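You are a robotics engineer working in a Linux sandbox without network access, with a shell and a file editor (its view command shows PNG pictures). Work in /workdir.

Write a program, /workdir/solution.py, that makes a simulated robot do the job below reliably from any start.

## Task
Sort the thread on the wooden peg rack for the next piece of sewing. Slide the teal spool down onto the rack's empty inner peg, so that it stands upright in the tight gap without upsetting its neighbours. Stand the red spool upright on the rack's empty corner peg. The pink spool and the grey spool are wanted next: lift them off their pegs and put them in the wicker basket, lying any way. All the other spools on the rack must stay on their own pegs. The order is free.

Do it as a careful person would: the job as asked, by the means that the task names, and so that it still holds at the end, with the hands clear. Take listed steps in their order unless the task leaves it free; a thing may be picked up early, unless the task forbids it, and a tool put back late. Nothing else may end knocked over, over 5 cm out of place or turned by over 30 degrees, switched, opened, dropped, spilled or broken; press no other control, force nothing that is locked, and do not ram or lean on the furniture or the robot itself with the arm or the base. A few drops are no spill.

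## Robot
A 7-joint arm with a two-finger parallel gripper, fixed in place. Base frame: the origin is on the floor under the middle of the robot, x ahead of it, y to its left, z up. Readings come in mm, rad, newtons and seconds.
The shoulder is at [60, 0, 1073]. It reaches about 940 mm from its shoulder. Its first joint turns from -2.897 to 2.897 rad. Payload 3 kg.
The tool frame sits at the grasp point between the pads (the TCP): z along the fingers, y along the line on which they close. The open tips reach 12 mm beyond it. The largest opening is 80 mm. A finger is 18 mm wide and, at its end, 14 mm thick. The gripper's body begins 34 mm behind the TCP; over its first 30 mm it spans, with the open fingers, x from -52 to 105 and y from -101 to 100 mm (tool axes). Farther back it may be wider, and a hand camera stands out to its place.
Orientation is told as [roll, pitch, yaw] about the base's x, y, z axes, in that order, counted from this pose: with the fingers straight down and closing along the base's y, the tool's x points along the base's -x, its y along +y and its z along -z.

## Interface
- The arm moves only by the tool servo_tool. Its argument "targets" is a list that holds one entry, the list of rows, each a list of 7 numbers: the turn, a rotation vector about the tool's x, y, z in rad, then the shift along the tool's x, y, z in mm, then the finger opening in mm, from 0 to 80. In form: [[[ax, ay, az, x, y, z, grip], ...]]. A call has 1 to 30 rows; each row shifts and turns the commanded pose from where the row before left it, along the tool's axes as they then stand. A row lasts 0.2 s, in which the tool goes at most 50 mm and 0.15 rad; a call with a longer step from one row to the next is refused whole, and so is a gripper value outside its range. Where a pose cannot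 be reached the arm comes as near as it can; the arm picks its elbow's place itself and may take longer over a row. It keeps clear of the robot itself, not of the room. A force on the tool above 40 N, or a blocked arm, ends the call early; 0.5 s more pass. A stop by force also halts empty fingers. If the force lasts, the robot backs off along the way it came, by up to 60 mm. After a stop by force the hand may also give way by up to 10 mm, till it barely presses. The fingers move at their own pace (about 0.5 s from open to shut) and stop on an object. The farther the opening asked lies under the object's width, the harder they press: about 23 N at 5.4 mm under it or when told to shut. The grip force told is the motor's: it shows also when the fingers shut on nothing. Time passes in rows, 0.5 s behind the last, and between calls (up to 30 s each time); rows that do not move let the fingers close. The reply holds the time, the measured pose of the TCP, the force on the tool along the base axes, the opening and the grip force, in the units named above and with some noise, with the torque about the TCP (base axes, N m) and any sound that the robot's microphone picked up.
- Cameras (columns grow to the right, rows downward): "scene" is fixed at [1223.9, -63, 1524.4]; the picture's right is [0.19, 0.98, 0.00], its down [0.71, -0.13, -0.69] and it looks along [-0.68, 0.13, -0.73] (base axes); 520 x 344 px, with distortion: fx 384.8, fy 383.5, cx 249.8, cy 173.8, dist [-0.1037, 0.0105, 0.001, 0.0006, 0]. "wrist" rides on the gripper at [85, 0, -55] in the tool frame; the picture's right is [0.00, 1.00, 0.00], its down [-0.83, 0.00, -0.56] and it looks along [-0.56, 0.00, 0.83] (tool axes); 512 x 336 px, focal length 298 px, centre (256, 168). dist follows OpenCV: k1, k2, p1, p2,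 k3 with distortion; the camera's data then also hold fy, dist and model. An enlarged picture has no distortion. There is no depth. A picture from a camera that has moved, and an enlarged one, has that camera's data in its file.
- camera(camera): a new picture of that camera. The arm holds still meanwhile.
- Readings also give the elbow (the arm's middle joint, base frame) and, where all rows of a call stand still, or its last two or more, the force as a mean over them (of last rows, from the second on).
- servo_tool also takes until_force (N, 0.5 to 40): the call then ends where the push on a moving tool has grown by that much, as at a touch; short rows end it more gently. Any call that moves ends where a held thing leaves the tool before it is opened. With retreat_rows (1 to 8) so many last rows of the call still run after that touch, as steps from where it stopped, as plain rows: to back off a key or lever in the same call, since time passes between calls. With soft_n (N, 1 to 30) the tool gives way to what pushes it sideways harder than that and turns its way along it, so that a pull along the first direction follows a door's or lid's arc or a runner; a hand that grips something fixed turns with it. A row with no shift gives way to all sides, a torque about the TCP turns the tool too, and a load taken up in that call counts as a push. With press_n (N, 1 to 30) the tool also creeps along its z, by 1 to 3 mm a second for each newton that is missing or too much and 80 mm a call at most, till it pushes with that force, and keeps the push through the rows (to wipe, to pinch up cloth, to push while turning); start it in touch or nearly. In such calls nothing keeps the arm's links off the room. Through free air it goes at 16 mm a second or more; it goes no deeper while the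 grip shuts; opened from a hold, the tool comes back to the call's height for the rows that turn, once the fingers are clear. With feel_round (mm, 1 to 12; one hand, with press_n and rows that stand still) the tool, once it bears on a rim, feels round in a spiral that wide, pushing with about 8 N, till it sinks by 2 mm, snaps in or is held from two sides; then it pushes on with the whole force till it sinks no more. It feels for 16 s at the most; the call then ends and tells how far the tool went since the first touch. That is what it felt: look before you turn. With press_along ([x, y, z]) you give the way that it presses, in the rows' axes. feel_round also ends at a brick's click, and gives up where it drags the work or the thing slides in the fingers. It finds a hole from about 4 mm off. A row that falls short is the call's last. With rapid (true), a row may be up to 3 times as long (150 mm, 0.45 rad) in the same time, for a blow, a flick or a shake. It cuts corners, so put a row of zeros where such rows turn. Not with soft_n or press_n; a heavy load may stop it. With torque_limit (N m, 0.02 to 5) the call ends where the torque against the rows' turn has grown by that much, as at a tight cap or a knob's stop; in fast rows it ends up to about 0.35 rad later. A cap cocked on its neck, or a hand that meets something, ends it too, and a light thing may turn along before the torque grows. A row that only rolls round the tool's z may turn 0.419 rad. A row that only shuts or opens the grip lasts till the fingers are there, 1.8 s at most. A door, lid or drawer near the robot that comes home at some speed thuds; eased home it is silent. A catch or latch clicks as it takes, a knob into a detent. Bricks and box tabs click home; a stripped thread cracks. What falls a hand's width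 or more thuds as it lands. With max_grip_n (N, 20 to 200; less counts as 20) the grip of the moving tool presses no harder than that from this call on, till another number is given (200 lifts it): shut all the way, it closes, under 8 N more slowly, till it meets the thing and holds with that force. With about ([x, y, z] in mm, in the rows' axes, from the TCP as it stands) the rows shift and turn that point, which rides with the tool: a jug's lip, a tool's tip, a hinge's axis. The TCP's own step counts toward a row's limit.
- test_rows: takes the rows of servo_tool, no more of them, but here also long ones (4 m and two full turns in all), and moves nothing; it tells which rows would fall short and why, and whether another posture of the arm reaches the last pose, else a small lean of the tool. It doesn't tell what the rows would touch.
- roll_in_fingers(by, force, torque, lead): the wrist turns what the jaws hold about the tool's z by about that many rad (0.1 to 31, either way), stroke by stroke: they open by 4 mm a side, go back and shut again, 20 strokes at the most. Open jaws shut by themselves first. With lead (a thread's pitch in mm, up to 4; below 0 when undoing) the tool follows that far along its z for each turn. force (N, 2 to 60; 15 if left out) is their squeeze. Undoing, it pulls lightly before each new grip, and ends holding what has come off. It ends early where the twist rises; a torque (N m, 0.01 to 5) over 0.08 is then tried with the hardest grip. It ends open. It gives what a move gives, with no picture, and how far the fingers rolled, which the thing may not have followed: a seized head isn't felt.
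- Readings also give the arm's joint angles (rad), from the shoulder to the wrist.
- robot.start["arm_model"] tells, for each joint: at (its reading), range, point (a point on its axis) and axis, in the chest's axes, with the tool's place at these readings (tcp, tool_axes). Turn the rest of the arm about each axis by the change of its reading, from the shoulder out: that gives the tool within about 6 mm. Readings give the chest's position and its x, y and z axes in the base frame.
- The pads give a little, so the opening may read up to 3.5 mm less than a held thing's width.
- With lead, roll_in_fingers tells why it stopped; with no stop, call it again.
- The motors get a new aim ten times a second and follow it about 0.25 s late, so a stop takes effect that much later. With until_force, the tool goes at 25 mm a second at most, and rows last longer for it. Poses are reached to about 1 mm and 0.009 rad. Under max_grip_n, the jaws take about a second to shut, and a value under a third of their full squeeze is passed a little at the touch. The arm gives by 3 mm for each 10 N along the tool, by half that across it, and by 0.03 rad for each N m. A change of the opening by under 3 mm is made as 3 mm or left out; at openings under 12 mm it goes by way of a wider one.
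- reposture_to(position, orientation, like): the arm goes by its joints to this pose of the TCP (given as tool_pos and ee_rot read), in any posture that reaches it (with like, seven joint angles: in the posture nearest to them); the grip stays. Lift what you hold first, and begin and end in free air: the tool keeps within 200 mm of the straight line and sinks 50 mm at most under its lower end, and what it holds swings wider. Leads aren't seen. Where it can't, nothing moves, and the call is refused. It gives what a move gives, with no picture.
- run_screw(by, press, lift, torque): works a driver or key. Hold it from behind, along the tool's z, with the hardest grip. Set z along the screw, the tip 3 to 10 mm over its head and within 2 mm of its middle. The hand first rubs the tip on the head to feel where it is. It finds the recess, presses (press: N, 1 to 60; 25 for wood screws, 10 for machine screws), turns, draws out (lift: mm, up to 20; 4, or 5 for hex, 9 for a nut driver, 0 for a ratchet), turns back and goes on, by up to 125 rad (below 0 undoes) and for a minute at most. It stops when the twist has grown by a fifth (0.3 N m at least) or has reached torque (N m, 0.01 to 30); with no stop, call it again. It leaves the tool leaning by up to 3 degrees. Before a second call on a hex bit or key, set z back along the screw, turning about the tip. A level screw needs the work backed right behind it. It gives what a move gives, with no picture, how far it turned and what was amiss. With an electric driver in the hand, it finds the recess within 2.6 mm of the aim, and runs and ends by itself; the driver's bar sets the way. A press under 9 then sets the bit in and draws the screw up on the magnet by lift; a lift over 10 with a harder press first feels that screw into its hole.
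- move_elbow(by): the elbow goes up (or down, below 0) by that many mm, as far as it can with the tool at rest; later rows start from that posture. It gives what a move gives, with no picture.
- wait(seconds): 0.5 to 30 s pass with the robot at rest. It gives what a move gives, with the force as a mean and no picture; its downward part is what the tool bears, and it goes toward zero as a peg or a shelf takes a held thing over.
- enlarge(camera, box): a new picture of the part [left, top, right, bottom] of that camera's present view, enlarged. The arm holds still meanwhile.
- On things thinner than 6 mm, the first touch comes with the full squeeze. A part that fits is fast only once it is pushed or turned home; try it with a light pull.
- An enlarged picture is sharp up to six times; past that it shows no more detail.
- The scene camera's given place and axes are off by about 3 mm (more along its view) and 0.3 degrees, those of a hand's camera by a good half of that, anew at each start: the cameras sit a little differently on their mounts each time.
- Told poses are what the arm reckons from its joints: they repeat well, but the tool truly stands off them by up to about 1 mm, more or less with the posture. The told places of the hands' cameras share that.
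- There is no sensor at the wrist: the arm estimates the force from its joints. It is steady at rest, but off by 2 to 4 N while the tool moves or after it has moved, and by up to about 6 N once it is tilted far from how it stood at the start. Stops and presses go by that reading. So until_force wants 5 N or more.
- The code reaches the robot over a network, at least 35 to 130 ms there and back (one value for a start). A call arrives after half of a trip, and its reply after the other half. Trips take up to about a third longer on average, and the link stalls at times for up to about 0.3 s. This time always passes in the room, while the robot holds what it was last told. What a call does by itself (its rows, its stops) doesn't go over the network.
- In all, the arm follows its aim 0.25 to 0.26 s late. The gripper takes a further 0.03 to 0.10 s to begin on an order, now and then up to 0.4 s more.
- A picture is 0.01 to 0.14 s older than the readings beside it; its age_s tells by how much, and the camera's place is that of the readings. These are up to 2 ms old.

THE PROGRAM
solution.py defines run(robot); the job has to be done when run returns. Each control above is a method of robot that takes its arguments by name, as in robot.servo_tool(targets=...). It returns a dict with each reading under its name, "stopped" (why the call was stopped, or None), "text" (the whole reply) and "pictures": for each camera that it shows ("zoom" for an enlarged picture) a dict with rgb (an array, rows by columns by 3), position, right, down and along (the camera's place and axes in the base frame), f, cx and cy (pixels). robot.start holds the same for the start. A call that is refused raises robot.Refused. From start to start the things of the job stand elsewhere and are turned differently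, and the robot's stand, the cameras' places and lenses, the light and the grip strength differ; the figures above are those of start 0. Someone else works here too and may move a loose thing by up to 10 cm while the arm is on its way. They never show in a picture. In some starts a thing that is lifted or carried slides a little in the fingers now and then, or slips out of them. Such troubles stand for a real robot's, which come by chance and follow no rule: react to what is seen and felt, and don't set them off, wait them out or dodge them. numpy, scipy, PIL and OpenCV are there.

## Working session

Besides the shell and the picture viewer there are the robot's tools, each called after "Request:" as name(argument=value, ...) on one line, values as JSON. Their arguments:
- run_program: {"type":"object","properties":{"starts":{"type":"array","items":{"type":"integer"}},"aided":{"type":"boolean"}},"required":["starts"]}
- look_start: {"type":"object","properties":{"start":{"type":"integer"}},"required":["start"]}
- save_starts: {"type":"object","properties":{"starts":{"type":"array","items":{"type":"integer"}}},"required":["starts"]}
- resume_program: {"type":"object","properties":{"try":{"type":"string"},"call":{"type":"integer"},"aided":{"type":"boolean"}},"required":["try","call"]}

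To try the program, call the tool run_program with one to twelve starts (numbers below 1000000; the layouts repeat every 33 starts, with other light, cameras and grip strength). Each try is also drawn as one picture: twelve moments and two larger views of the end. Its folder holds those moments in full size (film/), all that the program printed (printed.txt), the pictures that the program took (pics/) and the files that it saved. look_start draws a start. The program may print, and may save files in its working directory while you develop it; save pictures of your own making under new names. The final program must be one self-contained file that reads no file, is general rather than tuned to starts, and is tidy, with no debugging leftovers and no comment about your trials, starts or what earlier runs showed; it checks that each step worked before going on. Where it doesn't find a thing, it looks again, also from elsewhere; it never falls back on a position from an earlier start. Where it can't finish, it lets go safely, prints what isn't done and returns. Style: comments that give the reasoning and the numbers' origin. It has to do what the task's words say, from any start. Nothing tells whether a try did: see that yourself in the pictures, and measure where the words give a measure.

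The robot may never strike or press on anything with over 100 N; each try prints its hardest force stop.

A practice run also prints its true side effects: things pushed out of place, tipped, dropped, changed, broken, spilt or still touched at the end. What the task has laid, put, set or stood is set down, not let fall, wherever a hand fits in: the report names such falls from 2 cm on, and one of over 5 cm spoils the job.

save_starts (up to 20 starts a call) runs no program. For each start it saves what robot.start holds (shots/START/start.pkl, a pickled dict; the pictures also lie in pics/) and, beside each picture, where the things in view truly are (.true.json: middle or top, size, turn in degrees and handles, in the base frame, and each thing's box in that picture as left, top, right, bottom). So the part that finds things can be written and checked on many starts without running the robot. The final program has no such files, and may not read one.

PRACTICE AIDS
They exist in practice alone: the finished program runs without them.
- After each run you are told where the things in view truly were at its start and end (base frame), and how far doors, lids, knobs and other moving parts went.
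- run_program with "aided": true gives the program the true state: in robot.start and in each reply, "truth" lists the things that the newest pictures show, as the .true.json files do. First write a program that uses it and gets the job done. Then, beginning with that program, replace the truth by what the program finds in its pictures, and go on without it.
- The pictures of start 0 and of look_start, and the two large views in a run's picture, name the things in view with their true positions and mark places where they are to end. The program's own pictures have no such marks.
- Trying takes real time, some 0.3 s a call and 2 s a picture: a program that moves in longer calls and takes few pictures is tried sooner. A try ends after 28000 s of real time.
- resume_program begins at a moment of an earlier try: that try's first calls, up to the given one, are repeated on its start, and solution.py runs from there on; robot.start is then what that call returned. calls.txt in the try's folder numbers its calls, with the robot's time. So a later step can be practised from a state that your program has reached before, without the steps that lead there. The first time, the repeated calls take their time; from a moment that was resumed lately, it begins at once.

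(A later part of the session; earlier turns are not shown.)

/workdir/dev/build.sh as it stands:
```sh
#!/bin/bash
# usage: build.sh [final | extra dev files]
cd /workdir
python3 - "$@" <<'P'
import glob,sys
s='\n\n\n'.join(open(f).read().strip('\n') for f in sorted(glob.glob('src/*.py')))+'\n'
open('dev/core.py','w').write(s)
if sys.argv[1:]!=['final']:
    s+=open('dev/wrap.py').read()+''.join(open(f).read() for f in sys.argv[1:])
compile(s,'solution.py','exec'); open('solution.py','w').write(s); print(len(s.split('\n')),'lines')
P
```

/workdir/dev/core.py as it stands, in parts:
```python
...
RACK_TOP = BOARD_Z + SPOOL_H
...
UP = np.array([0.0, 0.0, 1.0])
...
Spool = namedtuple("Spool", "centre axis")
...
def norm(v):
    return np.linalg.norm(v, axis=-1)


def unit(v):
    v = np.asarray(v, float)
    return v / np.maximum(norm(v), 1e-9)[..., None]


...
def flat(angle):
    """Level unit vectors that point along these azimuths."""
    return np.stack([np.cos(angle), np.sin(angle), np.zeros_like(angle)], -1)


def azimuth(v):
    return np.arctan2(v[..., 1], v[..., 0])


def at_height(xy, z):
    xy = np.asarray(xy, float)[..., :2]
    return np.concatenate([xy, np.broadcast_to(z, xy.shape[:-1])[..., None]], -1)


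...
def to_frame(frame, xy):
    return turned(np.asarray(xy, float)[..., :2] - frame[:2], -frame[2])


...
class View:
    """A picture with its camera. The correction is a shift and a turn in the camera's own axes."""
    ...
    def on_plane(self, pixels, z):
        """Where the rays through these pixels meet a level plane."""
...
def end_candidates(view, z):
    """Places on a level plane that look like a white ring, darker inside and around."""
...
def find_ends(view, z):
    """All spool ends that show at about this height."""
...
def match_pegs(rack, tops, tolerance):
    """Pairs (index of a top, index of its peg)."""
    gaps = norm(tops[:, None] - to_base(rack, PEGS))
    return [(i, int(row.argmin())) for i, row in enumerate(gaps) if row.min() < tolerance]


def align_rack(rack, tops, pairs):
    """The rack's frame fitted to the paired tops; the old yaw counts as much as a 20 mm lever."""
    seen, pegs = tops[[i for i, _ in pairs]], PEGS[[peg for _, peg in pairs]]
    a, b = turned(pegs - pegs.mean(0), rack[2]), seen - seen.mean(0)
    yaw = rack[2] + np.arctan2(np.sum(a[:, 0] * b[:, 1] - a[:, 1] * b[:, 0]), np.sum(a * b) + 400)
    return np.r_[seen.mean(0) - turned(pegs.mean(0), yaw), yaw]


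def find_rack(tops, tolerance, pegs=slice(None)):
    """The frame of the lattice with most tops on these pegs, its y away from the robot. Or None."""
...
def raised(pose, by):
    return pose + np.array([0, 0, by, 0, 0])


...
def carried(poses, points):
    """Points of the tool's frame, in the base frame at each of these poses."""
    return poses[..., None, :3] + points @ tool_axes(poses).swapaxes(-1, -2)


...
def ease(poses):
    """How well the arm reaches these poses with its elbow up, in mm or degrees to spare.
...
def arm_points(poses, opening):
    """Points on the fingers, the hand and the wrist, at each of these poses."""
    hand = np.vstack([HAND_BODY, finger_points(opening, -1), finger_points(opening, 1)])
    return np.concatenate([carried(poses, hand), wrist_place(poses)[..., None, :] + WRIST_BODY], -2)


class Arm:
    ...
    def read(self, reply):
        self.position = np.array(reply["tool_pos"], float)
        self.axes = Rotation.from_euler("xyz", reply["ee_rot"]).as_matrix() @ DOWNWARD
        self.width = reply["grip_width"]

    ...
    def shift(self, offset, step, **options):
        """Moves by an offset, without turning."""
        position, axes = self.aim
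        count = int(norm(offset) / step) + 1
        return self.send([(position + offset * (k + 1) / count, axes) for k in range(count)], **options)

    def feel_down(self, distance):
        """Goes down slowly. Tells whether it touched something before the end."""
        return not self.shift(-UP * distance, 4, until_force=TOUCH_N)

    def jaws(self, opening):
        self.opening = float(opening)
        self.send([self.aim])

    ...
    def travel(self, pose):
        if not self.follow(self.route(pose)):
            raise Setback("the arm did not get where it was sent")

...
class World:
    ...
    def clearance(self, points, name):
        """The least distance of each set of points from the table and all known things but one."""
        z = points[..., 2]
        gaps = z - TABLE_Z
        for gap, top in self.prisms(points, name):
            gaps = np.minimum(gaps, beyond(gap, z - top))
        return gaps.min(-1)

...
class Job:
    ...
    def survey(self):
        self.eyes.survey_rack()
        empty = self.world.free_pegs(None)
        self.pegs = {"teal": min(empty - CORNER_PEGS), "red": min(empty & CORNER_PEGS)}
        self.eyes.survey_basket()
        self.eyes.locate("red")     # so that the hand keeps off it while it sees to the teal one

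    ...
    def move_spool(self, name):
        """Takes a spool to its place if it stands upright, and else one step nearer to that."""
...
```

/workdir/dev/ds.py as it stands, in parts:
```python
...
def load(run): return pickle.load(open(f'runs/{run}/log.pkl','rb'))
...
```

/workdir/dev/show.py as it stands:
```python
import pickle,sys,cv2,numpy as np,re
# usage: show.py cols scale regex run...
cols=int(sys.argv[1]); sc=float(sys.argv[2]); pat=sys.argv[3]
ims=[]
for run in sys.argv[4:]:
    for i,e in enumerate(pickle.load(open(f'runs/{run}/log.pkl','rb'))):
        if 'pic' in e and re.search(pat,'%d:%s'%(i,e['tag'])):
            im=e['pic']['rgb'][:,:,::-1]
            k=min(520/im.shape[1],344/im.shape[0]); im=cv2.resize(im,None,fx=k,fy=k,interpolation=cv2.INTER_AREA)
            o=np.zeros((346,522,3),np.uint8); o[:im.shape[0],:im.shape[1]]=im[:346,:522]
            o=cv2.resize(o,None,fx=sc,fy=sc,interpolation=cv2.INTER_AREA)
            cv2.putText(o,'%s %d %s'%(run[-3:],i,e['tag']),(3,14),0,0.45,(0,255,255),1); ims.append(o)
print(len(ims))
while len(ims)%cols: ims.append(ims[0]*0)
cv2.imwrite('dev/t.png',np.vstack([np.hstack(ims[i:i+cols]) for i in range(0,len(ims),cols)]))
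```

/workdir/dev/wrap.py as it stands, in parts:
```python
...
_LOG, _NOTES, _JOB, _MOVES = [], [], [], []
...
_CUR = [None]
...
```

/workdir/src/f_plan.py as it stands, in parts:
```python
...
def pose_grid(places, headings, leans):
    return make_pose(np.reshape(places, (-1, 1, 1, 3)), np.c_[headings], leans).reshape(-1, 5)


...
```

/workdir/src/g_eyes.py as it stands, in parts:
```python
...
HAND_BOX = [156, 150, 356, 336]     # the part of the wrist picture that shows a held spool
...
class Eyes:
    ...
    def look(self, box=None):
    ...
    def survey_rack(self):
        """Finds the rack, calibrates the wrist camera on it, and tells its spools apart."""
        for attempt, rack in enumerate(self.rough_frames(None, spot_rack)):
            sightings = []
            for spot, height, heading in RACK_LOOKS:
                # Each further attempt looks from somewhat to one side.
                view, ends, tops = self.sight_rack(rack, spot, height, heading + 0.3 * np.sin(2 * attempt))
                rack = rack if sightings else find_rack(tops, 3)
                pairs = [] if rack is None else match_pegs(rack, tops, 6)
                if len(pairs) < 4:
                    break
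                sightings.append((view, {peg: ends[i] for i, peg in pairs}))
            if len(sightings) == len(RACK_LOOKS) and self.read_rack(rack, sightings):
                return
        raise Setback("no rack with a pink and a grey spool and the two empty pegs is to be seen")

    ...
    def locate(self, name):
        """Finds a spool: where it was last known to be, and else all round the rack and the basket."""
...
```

Request:
run_program(starts=[15,16,17,18,19,20,21,22,23], aided=true)

```text
start 15: the program ran to its end; ended at 224 s after 155 calls; force stops 0; side effects: none; picture: runs/017_start15/film.png
truly, at the start (base frame, mm): thread spool middle [611.0, 488.0, 774.0], turned 87.0 degrees; front free rack peg top [430.0, 617.0, 764.0], turned 0.0 degrees; thread spool middle [458.0, 557.0, 774.0], turned 35.0 degrees; thread spool middle [310.0, 617.0, 788.0], turned -120.0 degrees; sewing basket middle [81.0, 531.0, 800.0], turned -171.0 degrees; thread spool middle [510.0, 617.0, 788.0], turned 80.0 degrees; thread spool middle [390.0, 617.0, 788.0], turned -40.0 degrees; thread spool middle [470.0, 617.0, 788.0], turned 40.0 degrees; thread spool middle [350.0, 617.0, 788.0], turned -80.0 degrees; thread spool middle [132.0, 527.0, 782.0], turned 99.0 degrees
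truly, at the end (base frame, mm): thread spool middle [430.0, 616.0, 788.0], turned 37.0 degrees; thread spool middle [310.0, 662.0, 788.0], turned 165.0 degrees; back free rack peg top [310.0, 662.0, 764.0], turned 0.0 degrees; thread spool middle [78.0, 477.0, 782.0], turned 120.0 degrees; sewing basket middle [81.0, 531.0, 800.0], turned -171.0 degrees; thread spool middle [105.0, 557.0, 782.0], turned 38.0 degrees; thread spool middle [390.0, 616.0, 788.0], turned -40.0 degrees; thread spool middle [470.0, 616.0, 788.0], turned 40.0 degrees; thread spool middle [132.0, 527.0, 782.0], turned 99.0 degrees; thread spool middle [59.0, 543.0, 782.0], turned 146.0 degrees; tailors chalk middle [134.0, 758.0, 753.0], turned 25.0 degrees; thread spool middle [350.0, 616.0, 788.0], turned -80.0 degrees; thread spool middle [350.0, 662.0, 788.0], turned 40.0 degrees; thread spool middle [390.0, 662.0, 788.0], turned 80.0 degrees; stubby screwdriver middle [-160.0, 738.0, 766.0], turned 172.0 degrees; thread rack middle [410.0, 639.0, 776.0], turned 0.0 degrees
truly, parts that move: speed pedal turns from 0 (shut) to 8 (open) degrees: -0 at the start, -0 to -0 on the way, -0 at the end
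All four spools are in their places.

start 16: the program ran to its end; ended at 224 s after 149 calls; force stops 0; side effects: none; picture: runs/017_start16/film.png
truly, at the start (base frame, mm): thread spool middle [669.0, 467.0, 774.0], turned -168.0 degrees; front free rack peg top [430.0, 567.0, 764.0], turned 0.0 degrees; thread spool middle [435.0, 501.0, 774.0], turned -110.0 degrees; thread spool middle [310.0, 567.0, 788.0], turned -120.0 degrees; sewing basket middle [76.0, 560.0, 800.0], turned -176.0 degrees; thread spool middle [510.0, 567.0, 788.0], turned 80.0 degrees; thread spool middle [390.0, 567.0, 788.0], turned -40.0 degrees; thread spool middle [470.0, 567.0, 788.0], turned 40.0 degrees; thread spool middle [350.0, 567.0, 788.0], turned -80.0 degrees; thread spool middle [350.0, 613.0, 788.0], turned 40.0 degrees; thread spool middle [390.0, 613.0, 788.0], turned 80.0 degrees; thread spool middle [430.0, 613.0, 788.0], turned 120.0 degrees; thread rack middle [410.0, 590.0, 776.0], turned 0.0 degrees; thread spool middle [470.0, 613.0, 788.0], turned 160.0 degrees; thread spool middle [510.0, 613.0, 788.0], turned -160.0 degrees; thread spool middle [127.0, 551.0, 782.0], turned 94.0 degrees
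truly, at the end (base frame, mm): thread spool middle [431.0, 568.0, 788.0], turned -126.0 degrees; front free rack peg top [430.0, 568.0, 764.0], turned 0.0 degrees; thread spool middle [311.0, 614.0, 788.0], turned 18.0 degrees; back free rack peg top [310.0, 614.0, 764.0], turned 0.0 degrees; thread spool middle [69.0, 513.0, 782.0], turned -57.0 degrees; sewing basket middle [76.0, 560.0, 800.0], turned -176.0 degrees; thread spool middle [104.0, 587.0, 782.0], turned 134.0 degrees; thread spool middle [390.0, 568.0, 788.0], turned -40.0 degrees; thread spool middle [470.0, 568.0, 788.0], turned 40.0 degrees; thread spool middle [127.0, 551.0, 782.0], turned 94.0 degrees; thread spool middle [55.0, 574.0, 782.0], turned 141.0 degrees; tailors chalk middle [134.0, 708.0, 753.0], turned 25.0 degrees; thread spool middle [350.0, 568.0, 788.0], turned -80.0 degrees; thread spool middle [350.0, 614.0, 788.0], turned 40.0 degrees; speed pedal middle [280.0, 779.0, 779.0], turned to -0.0 degrees (shut 0.0, open 8.0); bobbin middle [62.0, 831.0, 760.0], turned 155.0 degrees
truly, parts that move: speed pedal turns from 0 (shut) to 8 (open) degrees: -0 at the start, -0 to -0 on the way, -0 at the end
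All four spools are in their places.

start 17: the program ran to its end; ended at 1154 s after 737 calls; force stops 0; side effects: none; picture: runs/017_start17/film.png
truly, at the start (base frame, mm): thread spool middle [655.0, 500.0, 774.0], turned 38.0 degrees; front free rack peg top [430.0, 567.0, 764.0], turned 0.0 degrees; thread spool middle [355.0, 673.0, 774.0], turned 140.0 degrees; back free rack peg top [310.0, 613.0, 764.0], turned 0.0 degrees; thread spool middle [310.0, 567.0, 788.0], turned -120.0 degrees; sewing basket middle [62.0, 523.0, 800.0], turned 175.0 degrees; thread spool middle [510.0, 567.0, 788.0], turned 80.0 degrees; thread spool middle [390.0, 567.0, 788.0], turned -40.0 degrees; thread spool middle [470.0, 567.0, 788.0], turned 40.0 degrees; thread spool middle [350.0, 567.0, 788.0], turned -80.0 degrees; thread spool middle [111.0, 507.0, 782.0], turned 85.0 degrees; thread spool middle [350.0, 613.0, 788.0], turned 40.0 degrees; thread spool middle [390.0, 613.0, 788.0], turned 80.0 degrees; thread spool middle [430.0, 613.0, 788.0], turned 120.0 degrees; thread rack middle [410.0, 590.0, 776.0], turned 0.0 degrees; thread spool middle [470.0, 613.0, 788.0], turned 160.0 degrees
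truly, at the end (base frame, mm): thread spool middle [429.0, 566.0, 788.0], turned 62.0 degrees; thread spool middle [309.0, 614.0, 788.0], turned -88.0 degrees; back free rack peg top [310.0, 614.0, 764.0], turned 0.0 degrees; sewing basket middle [62.0, 523.0, 800.0], turned 175.0 degrees; thread spool middle [49.0, 476.0, 782.0], turned 18.0 degrees; thread spool middle [390.0, 567.0, 788.0], turned -40.0 degrees; thread spool middle [470.0, 567.0, 788.0], turned 40.0 degrees; thread spool middle [111.0, 507.0, 782.0], turned 85.0 degrees; thread spool middle [43.0, 540.0, 782.0], turned 132.0 degrees; tailors chalk middle [134.0, 708.0, 753.0], turned 25.0 degrees; thread spool middle [350.0, 567.0, 788.0], turned -80.0 degrees; thread spool middle [350.0, 613.0, 788.0], turned 40.0 degrees; thread spool middle [390.0, 613.0, 788.0], turned 80.0 degrees; stubby screwdriver middle [-160.0, 688.0, 766.0], turned 172.0 degrees; thread rack middle [409.0, 590.0, 776.0], turned 0.0 degrees; thread spool middle [430.0, 613.0, 788.0], turned 120.0 degrees
truly, parts that move: speed pedal turns from 0 (shut) to 8 (open) degrees: -0 at the start, -0 to -0 on the way, -0 at the end
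the pink spool slipped out of the fingers; looking again
the hand does not fit round the pink spool; looking again
the hand does not fit round the pink spool; looking again
the hand does not fit round the pink spool; looking again
the hand does not fit round the pink spool; looking again
the hand does not fit round the pink spool; looking again
the hand does not fit round the pink spool; looking again
the hand does not fit round the pink spool; looking again
the hand does not fit round the pink spool; looking again
the hand does not fit round the pink spool; looking again
the hand does not fit round the pink spool; looking again
the hand does not fit round the pink spool; looking again
the hand does not fit round the pink spool; looking again
the hand does not fit round the pink spool; looking again
the hand does not fit round the pink spool; looking again
the hand does not fit round the pink spool; looking again
the hand does not fit round the pink spool; looking again
the hand does not fit round the pink spool; looking again
the hand does not fit round the pink spool; looking again
the hand does not fit round the pink spool; looking again
the hand does not fit round the pink spool; looking again
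the hand does not fit round the pink spool; looking again
the hand does not fit round the pink spool; looking again
the hand does not fit round the pink spool; looking again
the hand does not fit round the pink spool; looking again
the hand does not fit round the pink spool; looking again
the hand does not fit round the pink spool; looking again
the hand does not fit round the pink spool; looking again
the hand does not fit round the pink spool; looking again
the hand does not fit round the pink spool; looking again
the hand does not fit round the pink spool; looking again
the hand does not fit round the pink spool; looking again
the hand does not fit round the pink spool; looking again
the hand does not fit round the pink spool; looking again
the hand does not fit round the pink spool; looking again
the hand does not fit round the pink spool; looking again
Not done: the spools pink.

start 18: the program ran to its end; ended at 240 s after 153 calls; force stops 0; side effects: none; picture: runs/017_start18/film.png
truly, at the start (base frame, mm): thread spool middle [683.0, 465.0, 774.0], turned 70.0 degrees; front free rack peg top [430.0, 517.0, 764.0], turned 0.0 degrees; thread spool middle [431.0, 401.0, 774.0], turned -27.0 degrees; back free rack peg top [310.0, 563.0, 764.0], turned 0.0 degrees; thread spool middle [310.0, 517.0, 788.0], turned -120.0 degrees; sewing basket middle [62.0, 457.0, 800.0], turned 175.0 degrees; thread spool middle [510.0, 517.0, 788.0], turned 80.0 degrees; thread spool middle [390.0, 517.0, 788.0], turned -40.0 degrees; thread spool middle [470.0, 517.0, 788.0], turned 40.0 degrees; thread spool middle [44.0, 474.0, 782.0], turned 132.0 degrees; thread spool middle [111.0, 440.0, 782.0], turned 85.0 degrees; tailors chalk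 middle [134.0, 658.0, 753.0], turned 25.0 degrees; stubby screwdriver middle [-160.0, 638.0, 766.0], turned 172.0 degrees; thread spool middle [350.0, 517.0, 788.0], turned -80.0 degrees; lint brush middle [-156.0, 690.0, 753.0], turned 14.0 degrees; thread spool middle [350.0, 563.0, 788.0], turned 40.0 degrees
truly, at the end (base frame, mm): thread spool middle [430.0, 518.0, 788.0], turned 109.0 degrees; front free rack peg top [430.0, 517.0, 764.0], turned 0.0 degrees; thread spool middle [310.0, 563.0, 788.0], turned 109.0 degrees; back free rack peg top [310.0, 563.0, 764.0], turned 0.0 degrees; thread spool middle [48.0, 412.0, 782.0], turned 104.0 degrees; sewing basket middle [62.0, 457.0, 800.0], turned 175.0 degrees; thread spool middle [99.0, 503.0, 782.0], turned -57.0 degrees; thread spool middle [390.0, 517.0, 788.0], turned -40.0 degrees; thread spool middle [470.0, 517.0, 788.0], turned 40.0 degrees; thread spool middle [111.0, 440.0, 782.0], turned 85.0 degrees; thread spool middle [44.0, 474.0, 782.0], turned 132.0 degrees; tailors chalk middle [134.0, 658.0, 753.0], turned 25.0 degrees; thread spool middle [350.0, 517.0, 788.0], turned -80.0 degrees; thread spool middle [350.0, 563.0, 788.0], turned 40.0 degrees; thread spool middle [390.0, 563.0, 788.0], turned 80.0 degrees; stubby screwdriver middle [-160.0, 638.0, 766.0], turned 172.0 degrees
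truly, parts that move: speed pedal turns from 0 (shut) to 8 (open) degrees: -0 at the start, -0 to -0 on the way, -0 at the end
All four spools are in their places.

start 19: the program ran to its end; ended at 242 s after 150 calls; force stops 0; side effects: none; picture: runs/017_start19/film.png
truly, at the start (base frame, mm): thread spool middle [619.0, 62.0, 774.0], turned 162.0 degrees; front free rack peg top [740.0, 132.0, 764.0], turned -45.0 degrees; thread spool middle [602.0, 297.0, 774.0], turned 180.0 degrees; back free rack peg top [688.0, 250.0, 764.0], turned -45.0 degrees; thread spool middle [655.0, 217.0, 788.0], turned -165.0 degrees; sewing basket middle [253.0, 516.0, 800.0], turned 149.0 degrees; thread spool middle [797.0, 76.0, 788.0], turned 35.0 degrees; thread spool middle [712.0, 161.0, 788.0], turned -85.0 degrees; thread spool middle [769.0, 104.0, 788.0], turned -5.0 degrees; thread spool middle [290.0, 480.0, 782.0], turned 59.0 degrees; thread spool middle [244.0, 539.0, 782.0], turned 106.0 degrees; stubby screwdriver middle [409.0, 635.0, 766.0], turned 127.0 degrees; lint brush middle [448.0, 669.0, 753.0], turned -31.0 degrees; tailors chalk middle [630.0, 442.0, 753.0], turned -20.0 degrees
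truly, at the end (base frame, mm): thread spool middle [741.0, 133.0, 788.0], turned 110.0 degrees; front free rack peg top [741.0, 133.0, 764.0], turned -45.0 degrees; thread spool middle [689.0, 250.0, 788.0], turned -160.0 degrees; back free rack peg top [688.0, 250.0, 764.0], turned -45.0 degrees; thread spool middle [222.0, 477.0, 782.0], turned -98.0 degrees; sewing basket middle [253.0, 516.0, 800.0], turned 149.0 degrees; thread spool middle [304.0, 539.0, 782.0], turned 179.0 degrees; thread spool middle [712.0, 161.0, 788.0], turned -85.0 degrees; thread spool middle [769.0, 105.0, 788.0], turned -5.0 degrees; thread spool middle [290.0, 480.0, 782.0], turned 59.0 degrees; thread spool middle [244.0, 539.0, 782.0], turned 106.0 degrees; stubby screwdriver middle [409.0, 635.0, 766.0], turned 127.0 degrees; lint brush middle [448.0, 669.0, 753.0], turned -31.0 degrees; accessory tray middle [509.0, 742.0, 756.0], turned -42.0 degrees; zipper foot middle [498.0, 755.0, 756.0], turned -51.0 degrees; straight stitch foot middle [543.0, 706.0, 756.0], turned -56.0 degrees
truly, parts that move: speed pedal turns from 0 (shut) to 8 (open) degrees: -0 at the start, -0 to -0 on the way, -0 at the end
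the pink spool slipped out of the fingers; looking again
All four spools are in their places.

start 20: the program ran to its end; ended at 253 s after 160 calls; force stops 0; side effects: none; picture: runs/017_start20/film.png
truly, at the start (base frame, mm): thread spool middle [667.0, -17.0, 774.0], turned -15.0 degrees; front free rack peg top [705.0, 97.0, 764.0], turned -45.0 degrees; thread spool middle [693.0, -58.0, 774.0], turned -14.0 degrees; back free rack peg top [653.0, 215.0, 764.0], turned -45.0 degrees; thread spool middle [620.0, 182.0, 788.0], turned -165.0 degrees; sewing basket middle [312.0, 409.0, 800.0], turned 138.0 degrees; thread spool middle [762.0, 41.0, 788.0], turned 35.0 degrees; thread spool middle [677.0, 125.0, 788.0], turned -85.0 degrees; thread spool middle [733.0, 69.0, 788.0], turned -5.0 degrees; thread spool middle [648.0, 154.0, 788.0], turned -125.0 degrees; thread spool middle [709.0, 158.0, 788.0], turned 35.0 degrees; thread spool middle [681.0, 186.0, 788.0], turned -5.0 degrees; thread spool middle [737.0, 130.0, 788.0], turned 75.0 degrees; thread spool middle [766.0, 101.0, 788.0], turned 115.0 degrees
truly, at the end (base frame, mm): thread spool middle [704.0, 96.0, 788.0], turned -15.0 degrees; front free rack peg top [704.0, 97.0, 764.0], turned -44.0 degrees; thread spool middle [649.0, 213.0, 788.0], turned 103.0 degrees; back free rack peg top [650.0, 213.0, 764.0], turned -44.0 degrees; thread spool middle [271.0, 379.0, 782.0], turned 152.0 degrees; sewing basket middle [312.0, 409.0, 800.0], turned 138.0 degrees; thread spool middle [363.0, 423.0, 782.0], turned -92.0 degrees; thread spool middle [675.0, 124.0, 788.0], turned -84.0 degrees; thread spool middle [733.0, 68.0, 788.0], turned -4.0 degrees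; thread spool middle [342.0, 366.0, 782.0], turned 48.0 degrees; thread spool middle [308.0, 433.0, 782.0], turned 95.0 degrees; stubby screwdriver middle [373.0, 600.0, 766.0], turned 127.0 degrees; lint brush middle [413.0, 634.0, 753.0], turned -31.0 degrees; tailors chalk middle [595.0, 406.0, 753.0], turned -20.0 degrees; empty bobbin middle [581.0, 602.0, 760.0], turned 48.0 degrees; empty bobbin middle [606.0, 573.0, 760.0], turned 79.0 degrees
truly, parts that move: speed pedal turns from 0 (shut) to 8 (open) degrees: -0 at the start, -0 to -0 on the way, -0 at the end
All four spools are in their places.

start 21: the program ran to its end; ended at 222 s after 147 calls; force stops 0; side effects: none; picture: runs/017_start21/film.png
truly, at the start (base frame, mm): thread spool middle [469.0, 481.0, 774.0], turned 79.0 degrees; front free rack peg top [430.0, 567.0, 764.0], turned 0.0 degrees; thread spool middle [244.0, 673.0, 774.0], turned -16.0 degrees; back free rack peg top [310.0, 613.0, 764.0], turned 0.0 degrees; thread spool middle [310.0, 567.0, 788.0], turned -120.0 degrees; sewing basket middle [20.0, 530.0, 800.0], turned 0.0 degrees; thread spool middle [510.0, 567.0, 788.0], turned 80.0 degrees; thread spool middle [390.0, 567.0, 788.0], turned -40.0 degrees; thread spool middle [470.0, 567.0, 788.0], turned 40.0 degrees; thread spool middle [350.0, 567.0, 788.0], turned -80.0 degrees; thread spool middle [350.0, 613.0, 788.0], turned 40.0 degrees; thread spool middle [390.0, 613.0, 788.0], turned 80.0 degrees
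truly, at the end (base frame, mm): thread spool middle [431.0, 568.0, 788.0], turned -152.0 degrees; front free rack peg top [431.0, 567.0, 764.0], turned 0.0 degrees; thread spool middle [311.0, 612.0, 788.0], turned 45.0 degrees; back free rack peg top [310.0, 613.0, 764.0], turned 0.0 degrees; thread spool middle [23.0, 580.0, 782.0], turned 111.0 degrees; sewing basket middle [20.0, 530.0, 800.0], turned 0.0 degrees; thread spool middle [-8.0, 482.0, 782.0], turned 26.0 degrees; thread spool middle [390.0, 567.0, 788.0], turned -40.0 degrees; thread spool middle [470.0, 567.0, 788.0], turned 40.0 degrees; thread spool middle [-30.0, 542.0, 782.0], turned -90.0 degrees; thread spool middle [40.0, 515.0, 782.0], turned -43.0 degrees; stubby screwdriver middle [-160.0, 688.0, 766.0], turned 172.0 degrees; tailors chalk middle [134.0, 708.0, 753.0], turned 25.0 degrees; thread spool middle [350.0, 567.0, 788.0], turned -80.0 degrees; thread spool middle [350.0, 613.0, 788.0], turned 40.0 degrees; speed pedal middle [280.0, 779.0, 779.0], turned to -0.0 degrees (shut 0.0, open 8.0)
truly, parts that move: speed pedal turns from 0 (shut) to 8 (open) degrees: -0 at the start, -0 to -0 on the way, -0 at the end
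All four spools are in their places.

start 22: the program ran to its end; ended at 46 s after 28 calls; force stops 0; side effects: none; picture: runs/017_start22/film.png
truly, at the start (base frame, mm): thread spool middle [788.0, -76.0, 774.0], turned 118.0 degrees; front free rack peg top [740.0, 132.0, 764.0], turned -45.0 degrees; thread spool middle [634.0, 25.0, 774.0], turned -106.0 degrees; back free rack peg top [688.0, 250.0, 764.0], turned -45.0 degrees; thread spool middle [655.0, 217.0, 788.0], turned -165.0 degrees; sewing basket middle [389.0, 417.0, 800.0], turned -36.0 degrees; thread spool middle [797.0, 76.0, 788.0], turned 35.0 degrees; thread spool middle [712.0, 161.0, 788.0], turned -85.0 degrees; thread spool middle [769.0, 104.0, 788.0], turned -5.0 degrees; thread spool middle [356.0, 456.0, 782.0], turned -126.0 degrees; thread spool middle [396.0, 393.0, 782.0], turned -79.0 degrees; stubby screwdriver middle [409.0, 635.0, 766.0], turned 127.0 degrees
truly, at the end (base frame, mm): thread spool middle [788.0, -76.0, 774.0], turned 118.0 degrees; front free rack peg top [740.0, 132.0, 764.0], turned -45.0 degrees; thread spool middle [634.0, 25.0, 774.0], turned -106.0 degrees; back free rack peg top [688.0, 250.0, 764.0], turned -45.0 degrees; thread spool middle [655.0, 217.0, 788.0], turned -165.0 degrees; sewing basket middle [389.0, 417.0, 800.0], turned -36.0 degrees; thread spool middle [797.0, 76.0, 788.0], turned 35.0 degrees; thread spool middle [712.0, 161.0, 788.0], turned -85.0 degrees; thread spool middle [769.0, 104.0, 788.0], turned -5.0 degrees
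no rack with a pink and a grey spool and the two empty pegs is to be seen
Not done: the spools teal, red, pink, grey.

start 23: the program ran to its end; ended at 243 s after 166 calls; force stops 0; side effects: none; picture: runs/017_start23/film.png
truly, at the start (base frame, mm): thread spool middle [670.0, 524.0, 774.0], turned -95.0 degrees; front free rack peg top [480.0, 517.0, 764.0], turned 0.0 degrees; thread spool middle [283.0, 457.0, 774.0], turned -117.0 degrees; back free rack peg top [360.0, 563.0, 764.0], turned 0.0 degrees; thread spool middle [360.0, 517.0, 788.0], turned -120.0 degrees; sewing basket middle [70.0, 480.0, 800.0], turned 0.0 degrees; thread spool middle [560.0, 517.0, 788.0], turned 80.0 degrees; thread spool middle [440.0, 517.0, 788.0], turned -40.0 degrees; thread spool middle [520.0, 517.0, 788.0], turned 40.0 degrees; thread spool middle [20.0, 492.0, 782.0], turned -90.0 degrees; thread spool middle [90.0, 465.0, 782.0], turned -43.0 degrees
truly, at the end (base frame, mm): thread spool middle [482.0, 516.0, 788.0], turned -82.0 degrees; front free rack peg top [482.0, 516.0, 764.0], turned 0.0 degrees; thread spool middle [361.0, 561.0, 788.0], turned -156.0 degrees; back free rack peg top [362.0, 561.0, 764.0], turned 0.0 degrees; thread spool middle [74.0, 528.0, 782.0], turned 112.0 degrees; sewing basket middle [70.0, 480.0, 800.0], turned 0.0 degrees; thread spool middle [44.0, 432.0, 782.0], turned 129.0 degrees; thread spool middle [443.0, 515.0, 788.0], turned -39.0 degrees; thread spool middle [521.0, 516.0, 788.0], turned 40.0 degrees; thread spool middle [90.0, 465.0, 782.0], turned -43.0 degrees; thread spool middle [20.0, 492.0, 782.0], turned -90.0 degrees; stubby screwdriver middle [-110.0, 638.0, 766.0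], turned 172.0 degrees; tailors chalk middle [184.0, 658.0, 753.0], turned 25.0 degrees; thread spool middle [401.0, 516.0, 788.0], turned -79.0 degrees; thread spool middle [401.0, 562.0, 788.0], turned 40.0 degrees; thimble middle [185.0, 810.0, 761.0], turned 0.0 degrees
truly, parts that move: speed pedal turns from 0 (shut) to 8 (open) degrees: -0 at the start, -0 to -0 on the way, -0 at the end
the red spool is not where it was; looking again
All four spools are in their places.
```

```bash
cd /workdir && python3 dev/summ.py runs/017*; cut -c1-260 runs/017_start22/notes.txt | head -50; grep -vE '^\s+#[0-9]+ (mv|PIC)|^    fit|print_on_end' runs/017_start17/notes.txt | grep -A12 'pick pink' | head -16 | cut -c1-200; python3 dev/show.py 3 0.8 '.' 017_start22
```

```text
017_start15 F4 | teal ins | red slid(4,0.01) ins | pink low | grey low
017_start16 F4 | teal ins | red ins | pink low | grey low
017_start17 F4 | teal ins | red ins | pink !slipped out of the fin !the hand does not fit  | grey low !the hand does not fit 
017_start18 F4 | teal ins | red ins | pink low | grey low
017_start19 F3 | teal slid(3,0.03) ins | red ins | pink !slipped out of the fin | grey low
017_start20 F3 | teal ins | red slid(4,0.03) ins ins | pink low | grey low
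017_start21 F2 | teal ins | red ins | pink low | grey low
017_start22 F2 
017_start23 F3 | teal ins !is not where it was | red ins | pink low | grey low
  #1 PIC 0 survey/survey_rack/views
  #2 mv urvey_rack/sight_rack/travel/follow/send 4.5 [671.1, 86.1, 1008.1] F [-0.8, 0.1, 0.7] g 80.0 0.1 
  #3 PIC 1 survey/survey_rack/sight_rack/look
  #4 mv urvey_rack/sight_rack/travel/follow/send 8.5 [684.4, 228.7, 925.9] F [-1.8, 0.5, -0.7] g 80.0 0.0 
  #5 PIC 2 survey/survey_rack/sight_rack/look
  #6 mv vey/survey_rack/views/travel/follow/send 12.0 [469.2, 190.8, 1115.0] F [0.1, -0.6, -1.9] g 80.0 0.0 
  #7 PIC 3 survey/survey_rack/views/look
  #8 mv urvey_rack/sight_rack/travel/follow/send 14.8 [691.4, 79.1, 1006.6] F [0.7, -0.6, -0.4] g 80.0 0.1 
  #9 PIC 4 survey/survey_rack/sight_rack/look
  #10 mv urvey_rack/sight_rack/travel/follow/send 18.9 [677.4, 221.8, 926.1] F [-0.8, -0.6, -1.2] g 80.0 0.1 
  #11 PIC 5 survey/survey_rack/sight_rack/look
  #12 mv vey/survey_rack/views/travel/follow/send 22.5 [349.6, 345.4, 1115.0] F [0.5, -0.5, 0.2] g 80.0 0.1 
  #13 PIC 6 survey/survey_rack/views/look
  #14 mv vey/survey_rack/views/travel/follow/send 24.7 [176.5, 435.7, 1114.6] F [1.2, -0.1, -0.9] g 80.0 0.0 
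  #15 PIC 7 survey/survey_rack/views/look
  #16 mv vey/survey_rack/views/travel/follow/send 27.0 [-18.8, 444.0, 1114.4] F [0.9, -0.8, -1.2] g 80.0 0.1 
  #17 PIC 8 survey/survey_rack/views/look
  #18 mv vey/survey_rack/views/travel/follow/send 32.1 [511.8, 0.1, 1115.0] F [-1.0, -0.2, -0.4] g 80.0 0.2 
  #19 PIC 9 survey/survey_rack/views/look
  #20 mv urvey_rack/sight_rack/travel/follow/send 34.6 [663.3, 111.2, 1006.8] F [0.1, -1.2, -0.5] g 80.0 0.1 
  #21 PIC 10 survey/survey_rack/sight_rack/look
  #22 mv urvey_rack/sight_rack/travel/follow/send 38.6 [689.9, 232.8, 927.5] F [0.6, -0.2, -0.4] g 80.0 0.1 
  #23 PIC 11 survey/survey_rack/sight_rack/look
  #24 mv vey/survey_rack/views/travel/follow/send 42.8 [469.5, -191.1, 1115.4] F [0.4, -0.9, -1.8] g 80.0 0.1 
  #25 PIC 12 survey/survey_rack/views/look
  #26 mv vey/survey_rack/views/travel/follow/send 45.1 [350.4, -346.1, 1114.8] F [0.4, 0.9, -1.5] g 80.0 0.1 
  #27 PIC 13 survey/survey_rack/views/look
  #28 mv clear_off/shift/send 45.9 [350.3, -346.2, 1114.8] F [0.3, 0.9, -1.3] g 80.0 0.0 
pick pink -> None 
carry SETBACK the pink spool slipped out of the fingers
fit_basket [60.0, 522.18, 3.04] -> [61.69, 523.75, 3.06] 
spot_spools pink [167.8300018310547, 158.63999938964844, 154.3300018310547] -> ((0.65, S([303.9 507.4 764.5] [-0.957, 0.28, 0.075]))) 
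inspect pink S([250.3 514.5 774. ] [0.0, 0.0, 1.0]) -> S([305.3 509.7 761.7] [0.943, -0.332, 0.008]) 
locate pink -> True 
pick SETBACK the hand does not fit round the pink spool
fit_basket [62.92, 526.48, 3.04] -> [61.12, 523.41, 3.06] 
spot_spools pink [167.8300018310547, 158.63999938964844, 154.3300018310547] -> ((0.60, S([304.9 510.  761.9] [-0.941, 0.337, 0.007]))) 
inspect pink S([305.3 509.7 761.7] [0.943, -0.332, 0.008]) -> S([305.3 509.8 762. ] [0.941, -0.34, 0.0]) 
locate pink -> True 
pick SETBACK the hand does not fit round the pink spool
fit_basket [61.01, 527.1, 3.04] -> [62.13, 523.52, 3.06] 
14
```

View /workdir/dev/t.png

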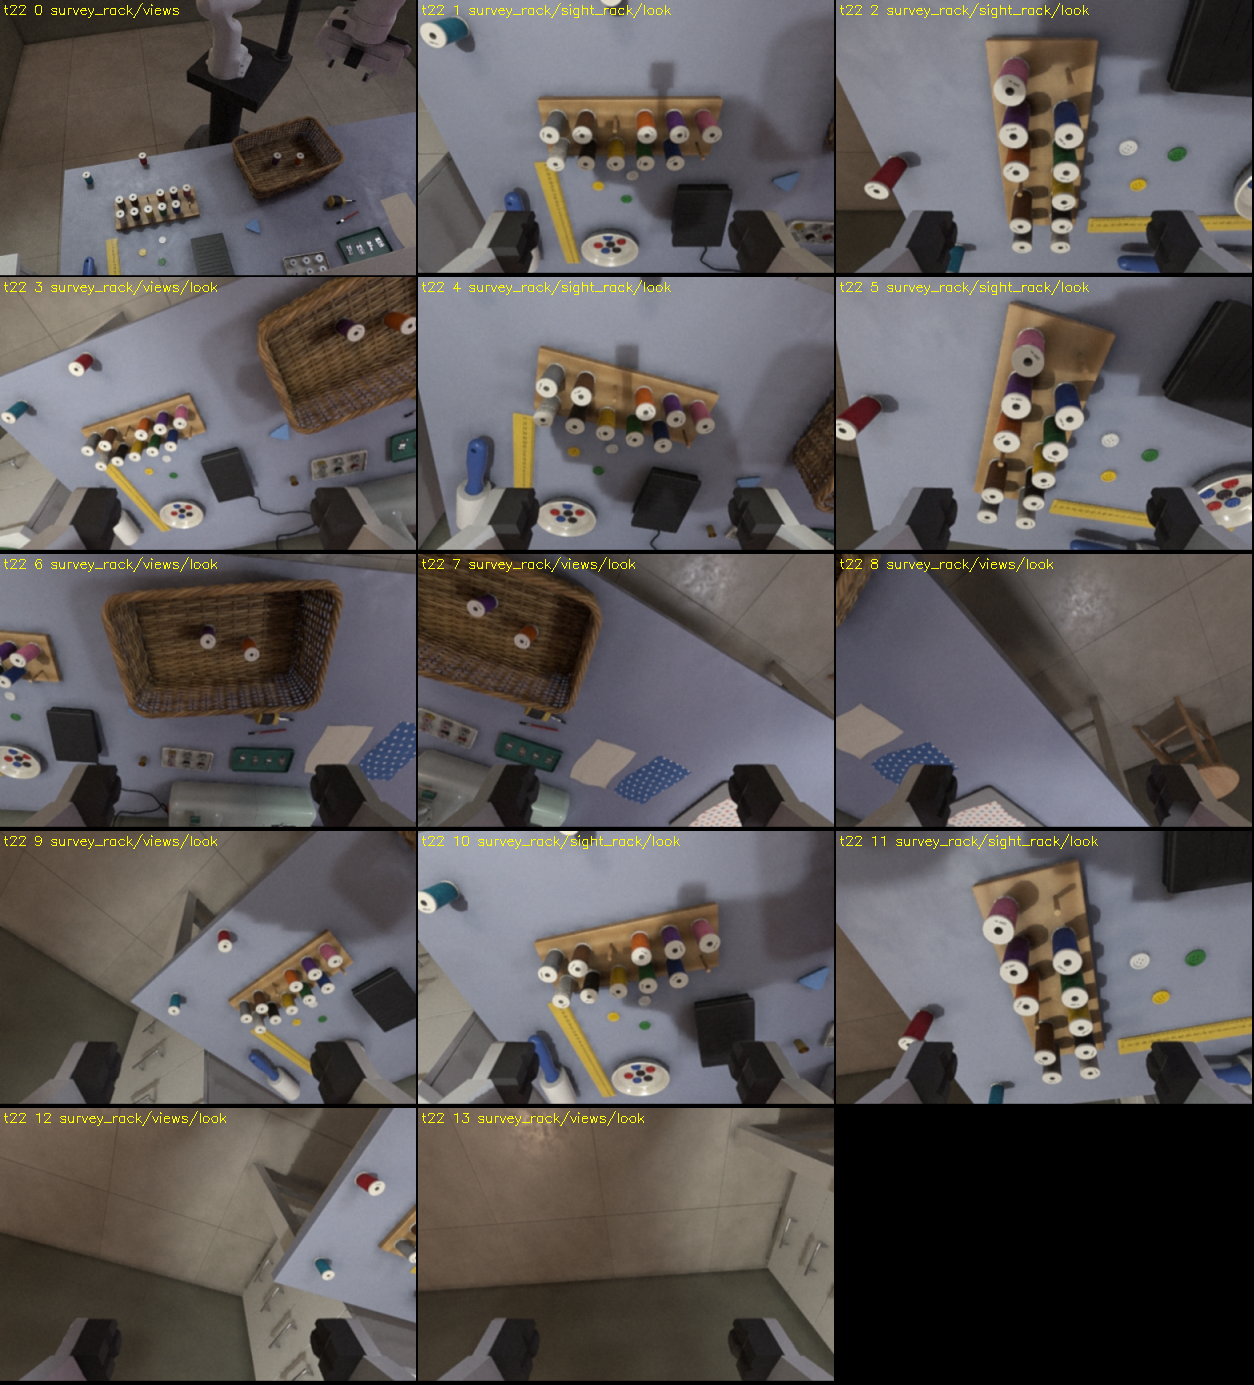

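```bash
cd /workdir && cat dev/ds.py | head -20; cat > dev/t21.py <<'EOF'
exec(open('dev/ds.py').read())
L=load('017_start22')
for i in (1,2,5):
    v=View(L[i]['pic']); c=end_candidates(v,RACK_TOP); ends=find_ends(v,RACK_TOP); tops=v.on_plane([e.pixel for e in ends],RACK_TOP)
    if i==1: rack=find_rack(tops,3); print(rack)
    print(i,len(c),len(ends),to_frame(rack,tops).round(1).tolist())
    print('   cand',to_frame(rack,c[:14]).round(0).tolist())
EOF
python3 dev/t21.py
```

```text
import pickle,sys,time,glob
exec(open('dev/core.py').read())
np.set_printoptions(precision=1,suppress=True,linewidth=200)
def things(t): return t['things'] if isinstance(t,dict) else (t or [])
def load(run): return pickle.load(open(f'runs/{run}/log.pkl','rb'))
def mkview(e):
    v=View(e['pic'],e['cor']); v.hidden=v.covered(e['p']+finger_points(e['grip'],s)@e['R'].T for s in(-1,1)); return v
def draw(im,v,sp,col):
    ac=np.linalg.svd(sp.axis[None])[2][1:]; a=np.linspace(0,2*np.pi,24); ring=np.c_[np.cos(a),np.sin(a)]@ac*FACE_R
    for k in(-1,1): cv2.polylines(im,[(v.project(sp.centre+k*24*sp.axis+ring)*16).astype(np.int32)],True,col,1,cv2.LINE_AA,4)
def montage(ims,cols,sc):
    ims=[cv2.resize(i,(int(512*sc),int(336*sc)),interpolation=cv2.INTER_AREA) for i in ims]
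    while len(ims)%cols: ims.append(ims[0]*0)
    cv2.imwrite('dev/t.png',np.vstack([np.hstack(ims[i:i+cols]) for i in range(0,len(ims),cols)])[:,:,::-1])
[743.9 168.8  -0.8]
1 60 15 [[193.8, -141.8], [-102.0, -23.5], [-61.4, -23.5], [60.9, -23.4], [-20.6, -23.4], [-61.3, 23.4], [101.8, -23.5], [-20.6, 23.4], [20.2, 23.5], [101.9, 23.5], [61.0, 23.5], [-175.5, 303.2], [-329.3, 178.3], [-297.1, 176.8], [-327.9, 205.7]]
   cand [[194.0, -142.0], [-102.0, -23.0], [-61.0, -23.0], [61.0, -22.0], [-21.0, -23.0], [-61.0, 24.0], [102.0, -24.0], [-21.0, 23.0], [20.0, 24.0], [102.0, 23.0], [61.0, 22.0], [18.0, -162.0], [-170.0, 154.0], [66.0, -38.0]]
2 60 12 [[-54.1, -24.1], [-95.3, -24.0], [-54.0, 23.2], [-13.0, -24.1], [-13.0, 23.1], [69.4, -24.2], [28.3, 23.1], [12.6, -165.2], [69.4, 23.1], [110.7, -24.4], [110.9, 23.0], [64.6, -11.4]]
   cand [[-54.0, -24.0], [-95.0, -24.0], [-54.0, 22.0], [-13.0, -24.0], [-13.0, 23.0], [70.0, -24.0], [27.0, 23.0], [13.0, -165.0], [70.0, 23.0], [110.0, -24.0], [110.0, 23.0], [2.0, 204.0], [161.0, 116.0], [-68.0, 28.0]]
5 60 10 [[-55.1, -23.4], [-13.9, -23.4], [-13.9, 23.8], [-96.1, -23.4], [-55.0, 23.8], [68.4, -23.5], [27.2, 23.9], [68.5, 23.8], [109.8, -23.4], [109.8, 23.8]]
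   cand [[-55.0, -24.0], [-14.0, -23.0], [-14.0, 23.0], [-97.0, -23.0], [-55.0, 25.0], [69.0, -24.0], [28.0, 24.0], [68.0, 24.0], [12.0, -167.0], [109.0, -24.0], [109.0, 23.0], [-18.0, 232.0], [-8.0, 203.0], [-27.0, 220.0]]
```

```bash
cd /workdir && python3 - <<'EOF'
def sub(f,a,b):
    s=open(f).read(); assert s.count(a)==1,(f,a,s.count(a)); open(f,'w').write(s.replace(a,b))
sub('src/g_eyes.py','''                pairs = [] if rack is None else match_pegs(rack, tops, 6)
                if len(pairs) < 4:
                    break
                sightings.append((view, {peg: ends[i] for i, peg in pairs}))
''','''                # Till the camera is calibrated, two views may differ by 10 mm or more.
                pairs = [] if rack is None else match_pegs(rack, tops, 18)
                if len(pairs) >= 4:
                    pairs = match_pegs(align_rack(rack, tops, pairs), tops, 6)
                if len(pairs) < 4:
                    break
                sightings.append((view, {peg: ends[i] for i, peg in pairs}))
''')
EOF
cat > dev/exp_grasp.py <<'EOF'

def _run(robot):
    job = Job(robot); job.survey(); arm, w, eyes = job.arm, job.world, job.eyes
    name = 'teal'; _CUR[0] = name
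    eyes.locate(name); w.spools[name] = Spool(w.spools[name].centre, -UP)
    job.move_spool(name)
    TESTS = [(0,0,12,0),(0,0,15,0),(0,0,17,0),(0,0,18.5,0),(90,0,18,0),(90,0,20,0),(90,12,12,30),(90,-14,6,30),(30,0,7,0),(40,0,7,0),(50,0,7,0),(60,0,7,0),(75,0,7,0),(60,0,11,0),(75,0,15,0),(20,0,17,0)]
    for skew, x, short, lean in TESTS:
        if not eyes.locate(name): break
        sp = w.spools[name]
        if abs(sp.axis[2]) > 0.2: print('not lying', sp); break
        sp = Spool(at_height(sp.centre, 762), unit(sp.axis * (1, 1, 0)))
        P = pose_grid(sp.centre, azimuth(sp.axis) + np.radians([skew, skew + 180, -skew, 180 - skew]), np.radians([lean]))
        P[:, :3] = carried(P, np.array([[x, 0, -short]]))[:, 0]
        p = P[np.argmax(ease(P) + np.minimum(w.clearance(arm_points(P, 70), name), 3) * 50)]
        arm.opening = 70; arm.travel(raised(p, 24))
        for _ in range(3):
            if norm((p[:3] - arm.position)[:2]) > 0.6: arm.shift((p[:3] - arm.position) * (1, 1, 0), 5)
        arm.feel_down(arm.position[2] - p[2]); e = arm.position - p[:3]
        arm.jaws(0); g0 = arm.width
        arm.shift(UP * 6, 5); g1 = arm.width
        ok = arm.shift(flat(0.5) * 40, 10); eyes.look(HAND_BOX); _LOG[-1]['tag'] = 'T %d %d %d %d' % (skew, x, short, lean); ok2 = arm.shift(flat(0.5) * -40, 10); g2 = arm.width
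        arm.feel_down(6); arm.jaws(70); arm.shift(UP * 60, 10)
        print((skew, x, short, lean), 'err', e, 'widths', g0, g1, g2)
EOF
dev/build.sh dev/exp_grasp.py
```

```text
1783 lines
```

Request:
run_program(starts=[7], aided=true)

```text
start 7: the program ran to its end; ended at 84 s after 57 calls; force stops 0; side effects: none; picture: runs/018_start7/film.png
truly, at the start (base frame, mm): thread spool middle [459.0, 432.0, 774.0], turned 126.0 degrees; thread spool middle [495.0, 506.0, 774.0], turned -70.0 degrees; back free rack peg top [260.0, 613.0, 764.0], turned 0.0 degrees; thread spool middle [260.0, 567.0, 788.0], turned -120.0 degrees; sewing basket middle [11.0, 515.0, 800.0], turned 3.0 degrees; thread spool middle [460.0, 567.0, 788.0], turned 80.0 degrees; thread spool middle [340.0, 567.0, 788.0], turned -40.0 degrees; thread spool middle [420.0, 567.0, 788.0], turned 40.0 degrees; thread spool middle [-39.0, 525.0, 782.0], turned -87.0 degrees; thread spool middle [32.0, 501.0, 782.0], turned -40.0 degrees
truly, at the end (base frame, mm): thread spool middle [549.0, 475.0, 774.0], turned -94.0 degrees; front free rack peg top [380.0, 567.0, 764.0], turned 0.0 degrees; thread spool middle [495.0, 506.0, 774.0], turned -70.0 degrees; thread spool middle [260.0, 567.0, 788.0], turned -120.0 degrees; sewing basket middle [11.0, 515.0, 800.0], turned 3.0 degrees; thread spool middle [460.0, 567.0, 788.0], turned 80.0 degrees; thread spool middle [340.0, 567.0, 788.0], turned -40.0 degrees; thread spool middle [420.0, 567.0, 788.0], turned 40.0 degrees; thread spool middle [460.0, 613.0, 788.0], turned -160.0 degrees; thread spool middle [420.0, 613.0, 788.0], turned 160.0 degrees; thread spool middle [380.0, 613.0, 788.0], turned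 120.0 degrees; thread rack middle [360.0, 590.0, 776.0], turned 0.0 degrees; thread spool middle [340.0, 613.0, 788.0], turned 80.0 degrees; thread spool middle [300.0, 567.0, 788.0], turned -80.0 degrees; thread spool middle [300.0, 613.0, 788.0], turned 40.0 degrees; button middle [415.0, 715.0, 752.0], turned 30.0 degrees
not lying Spool(centre=array([549.5, 475.1, 774. ]), axis=array([0., 0., 1.]))
```

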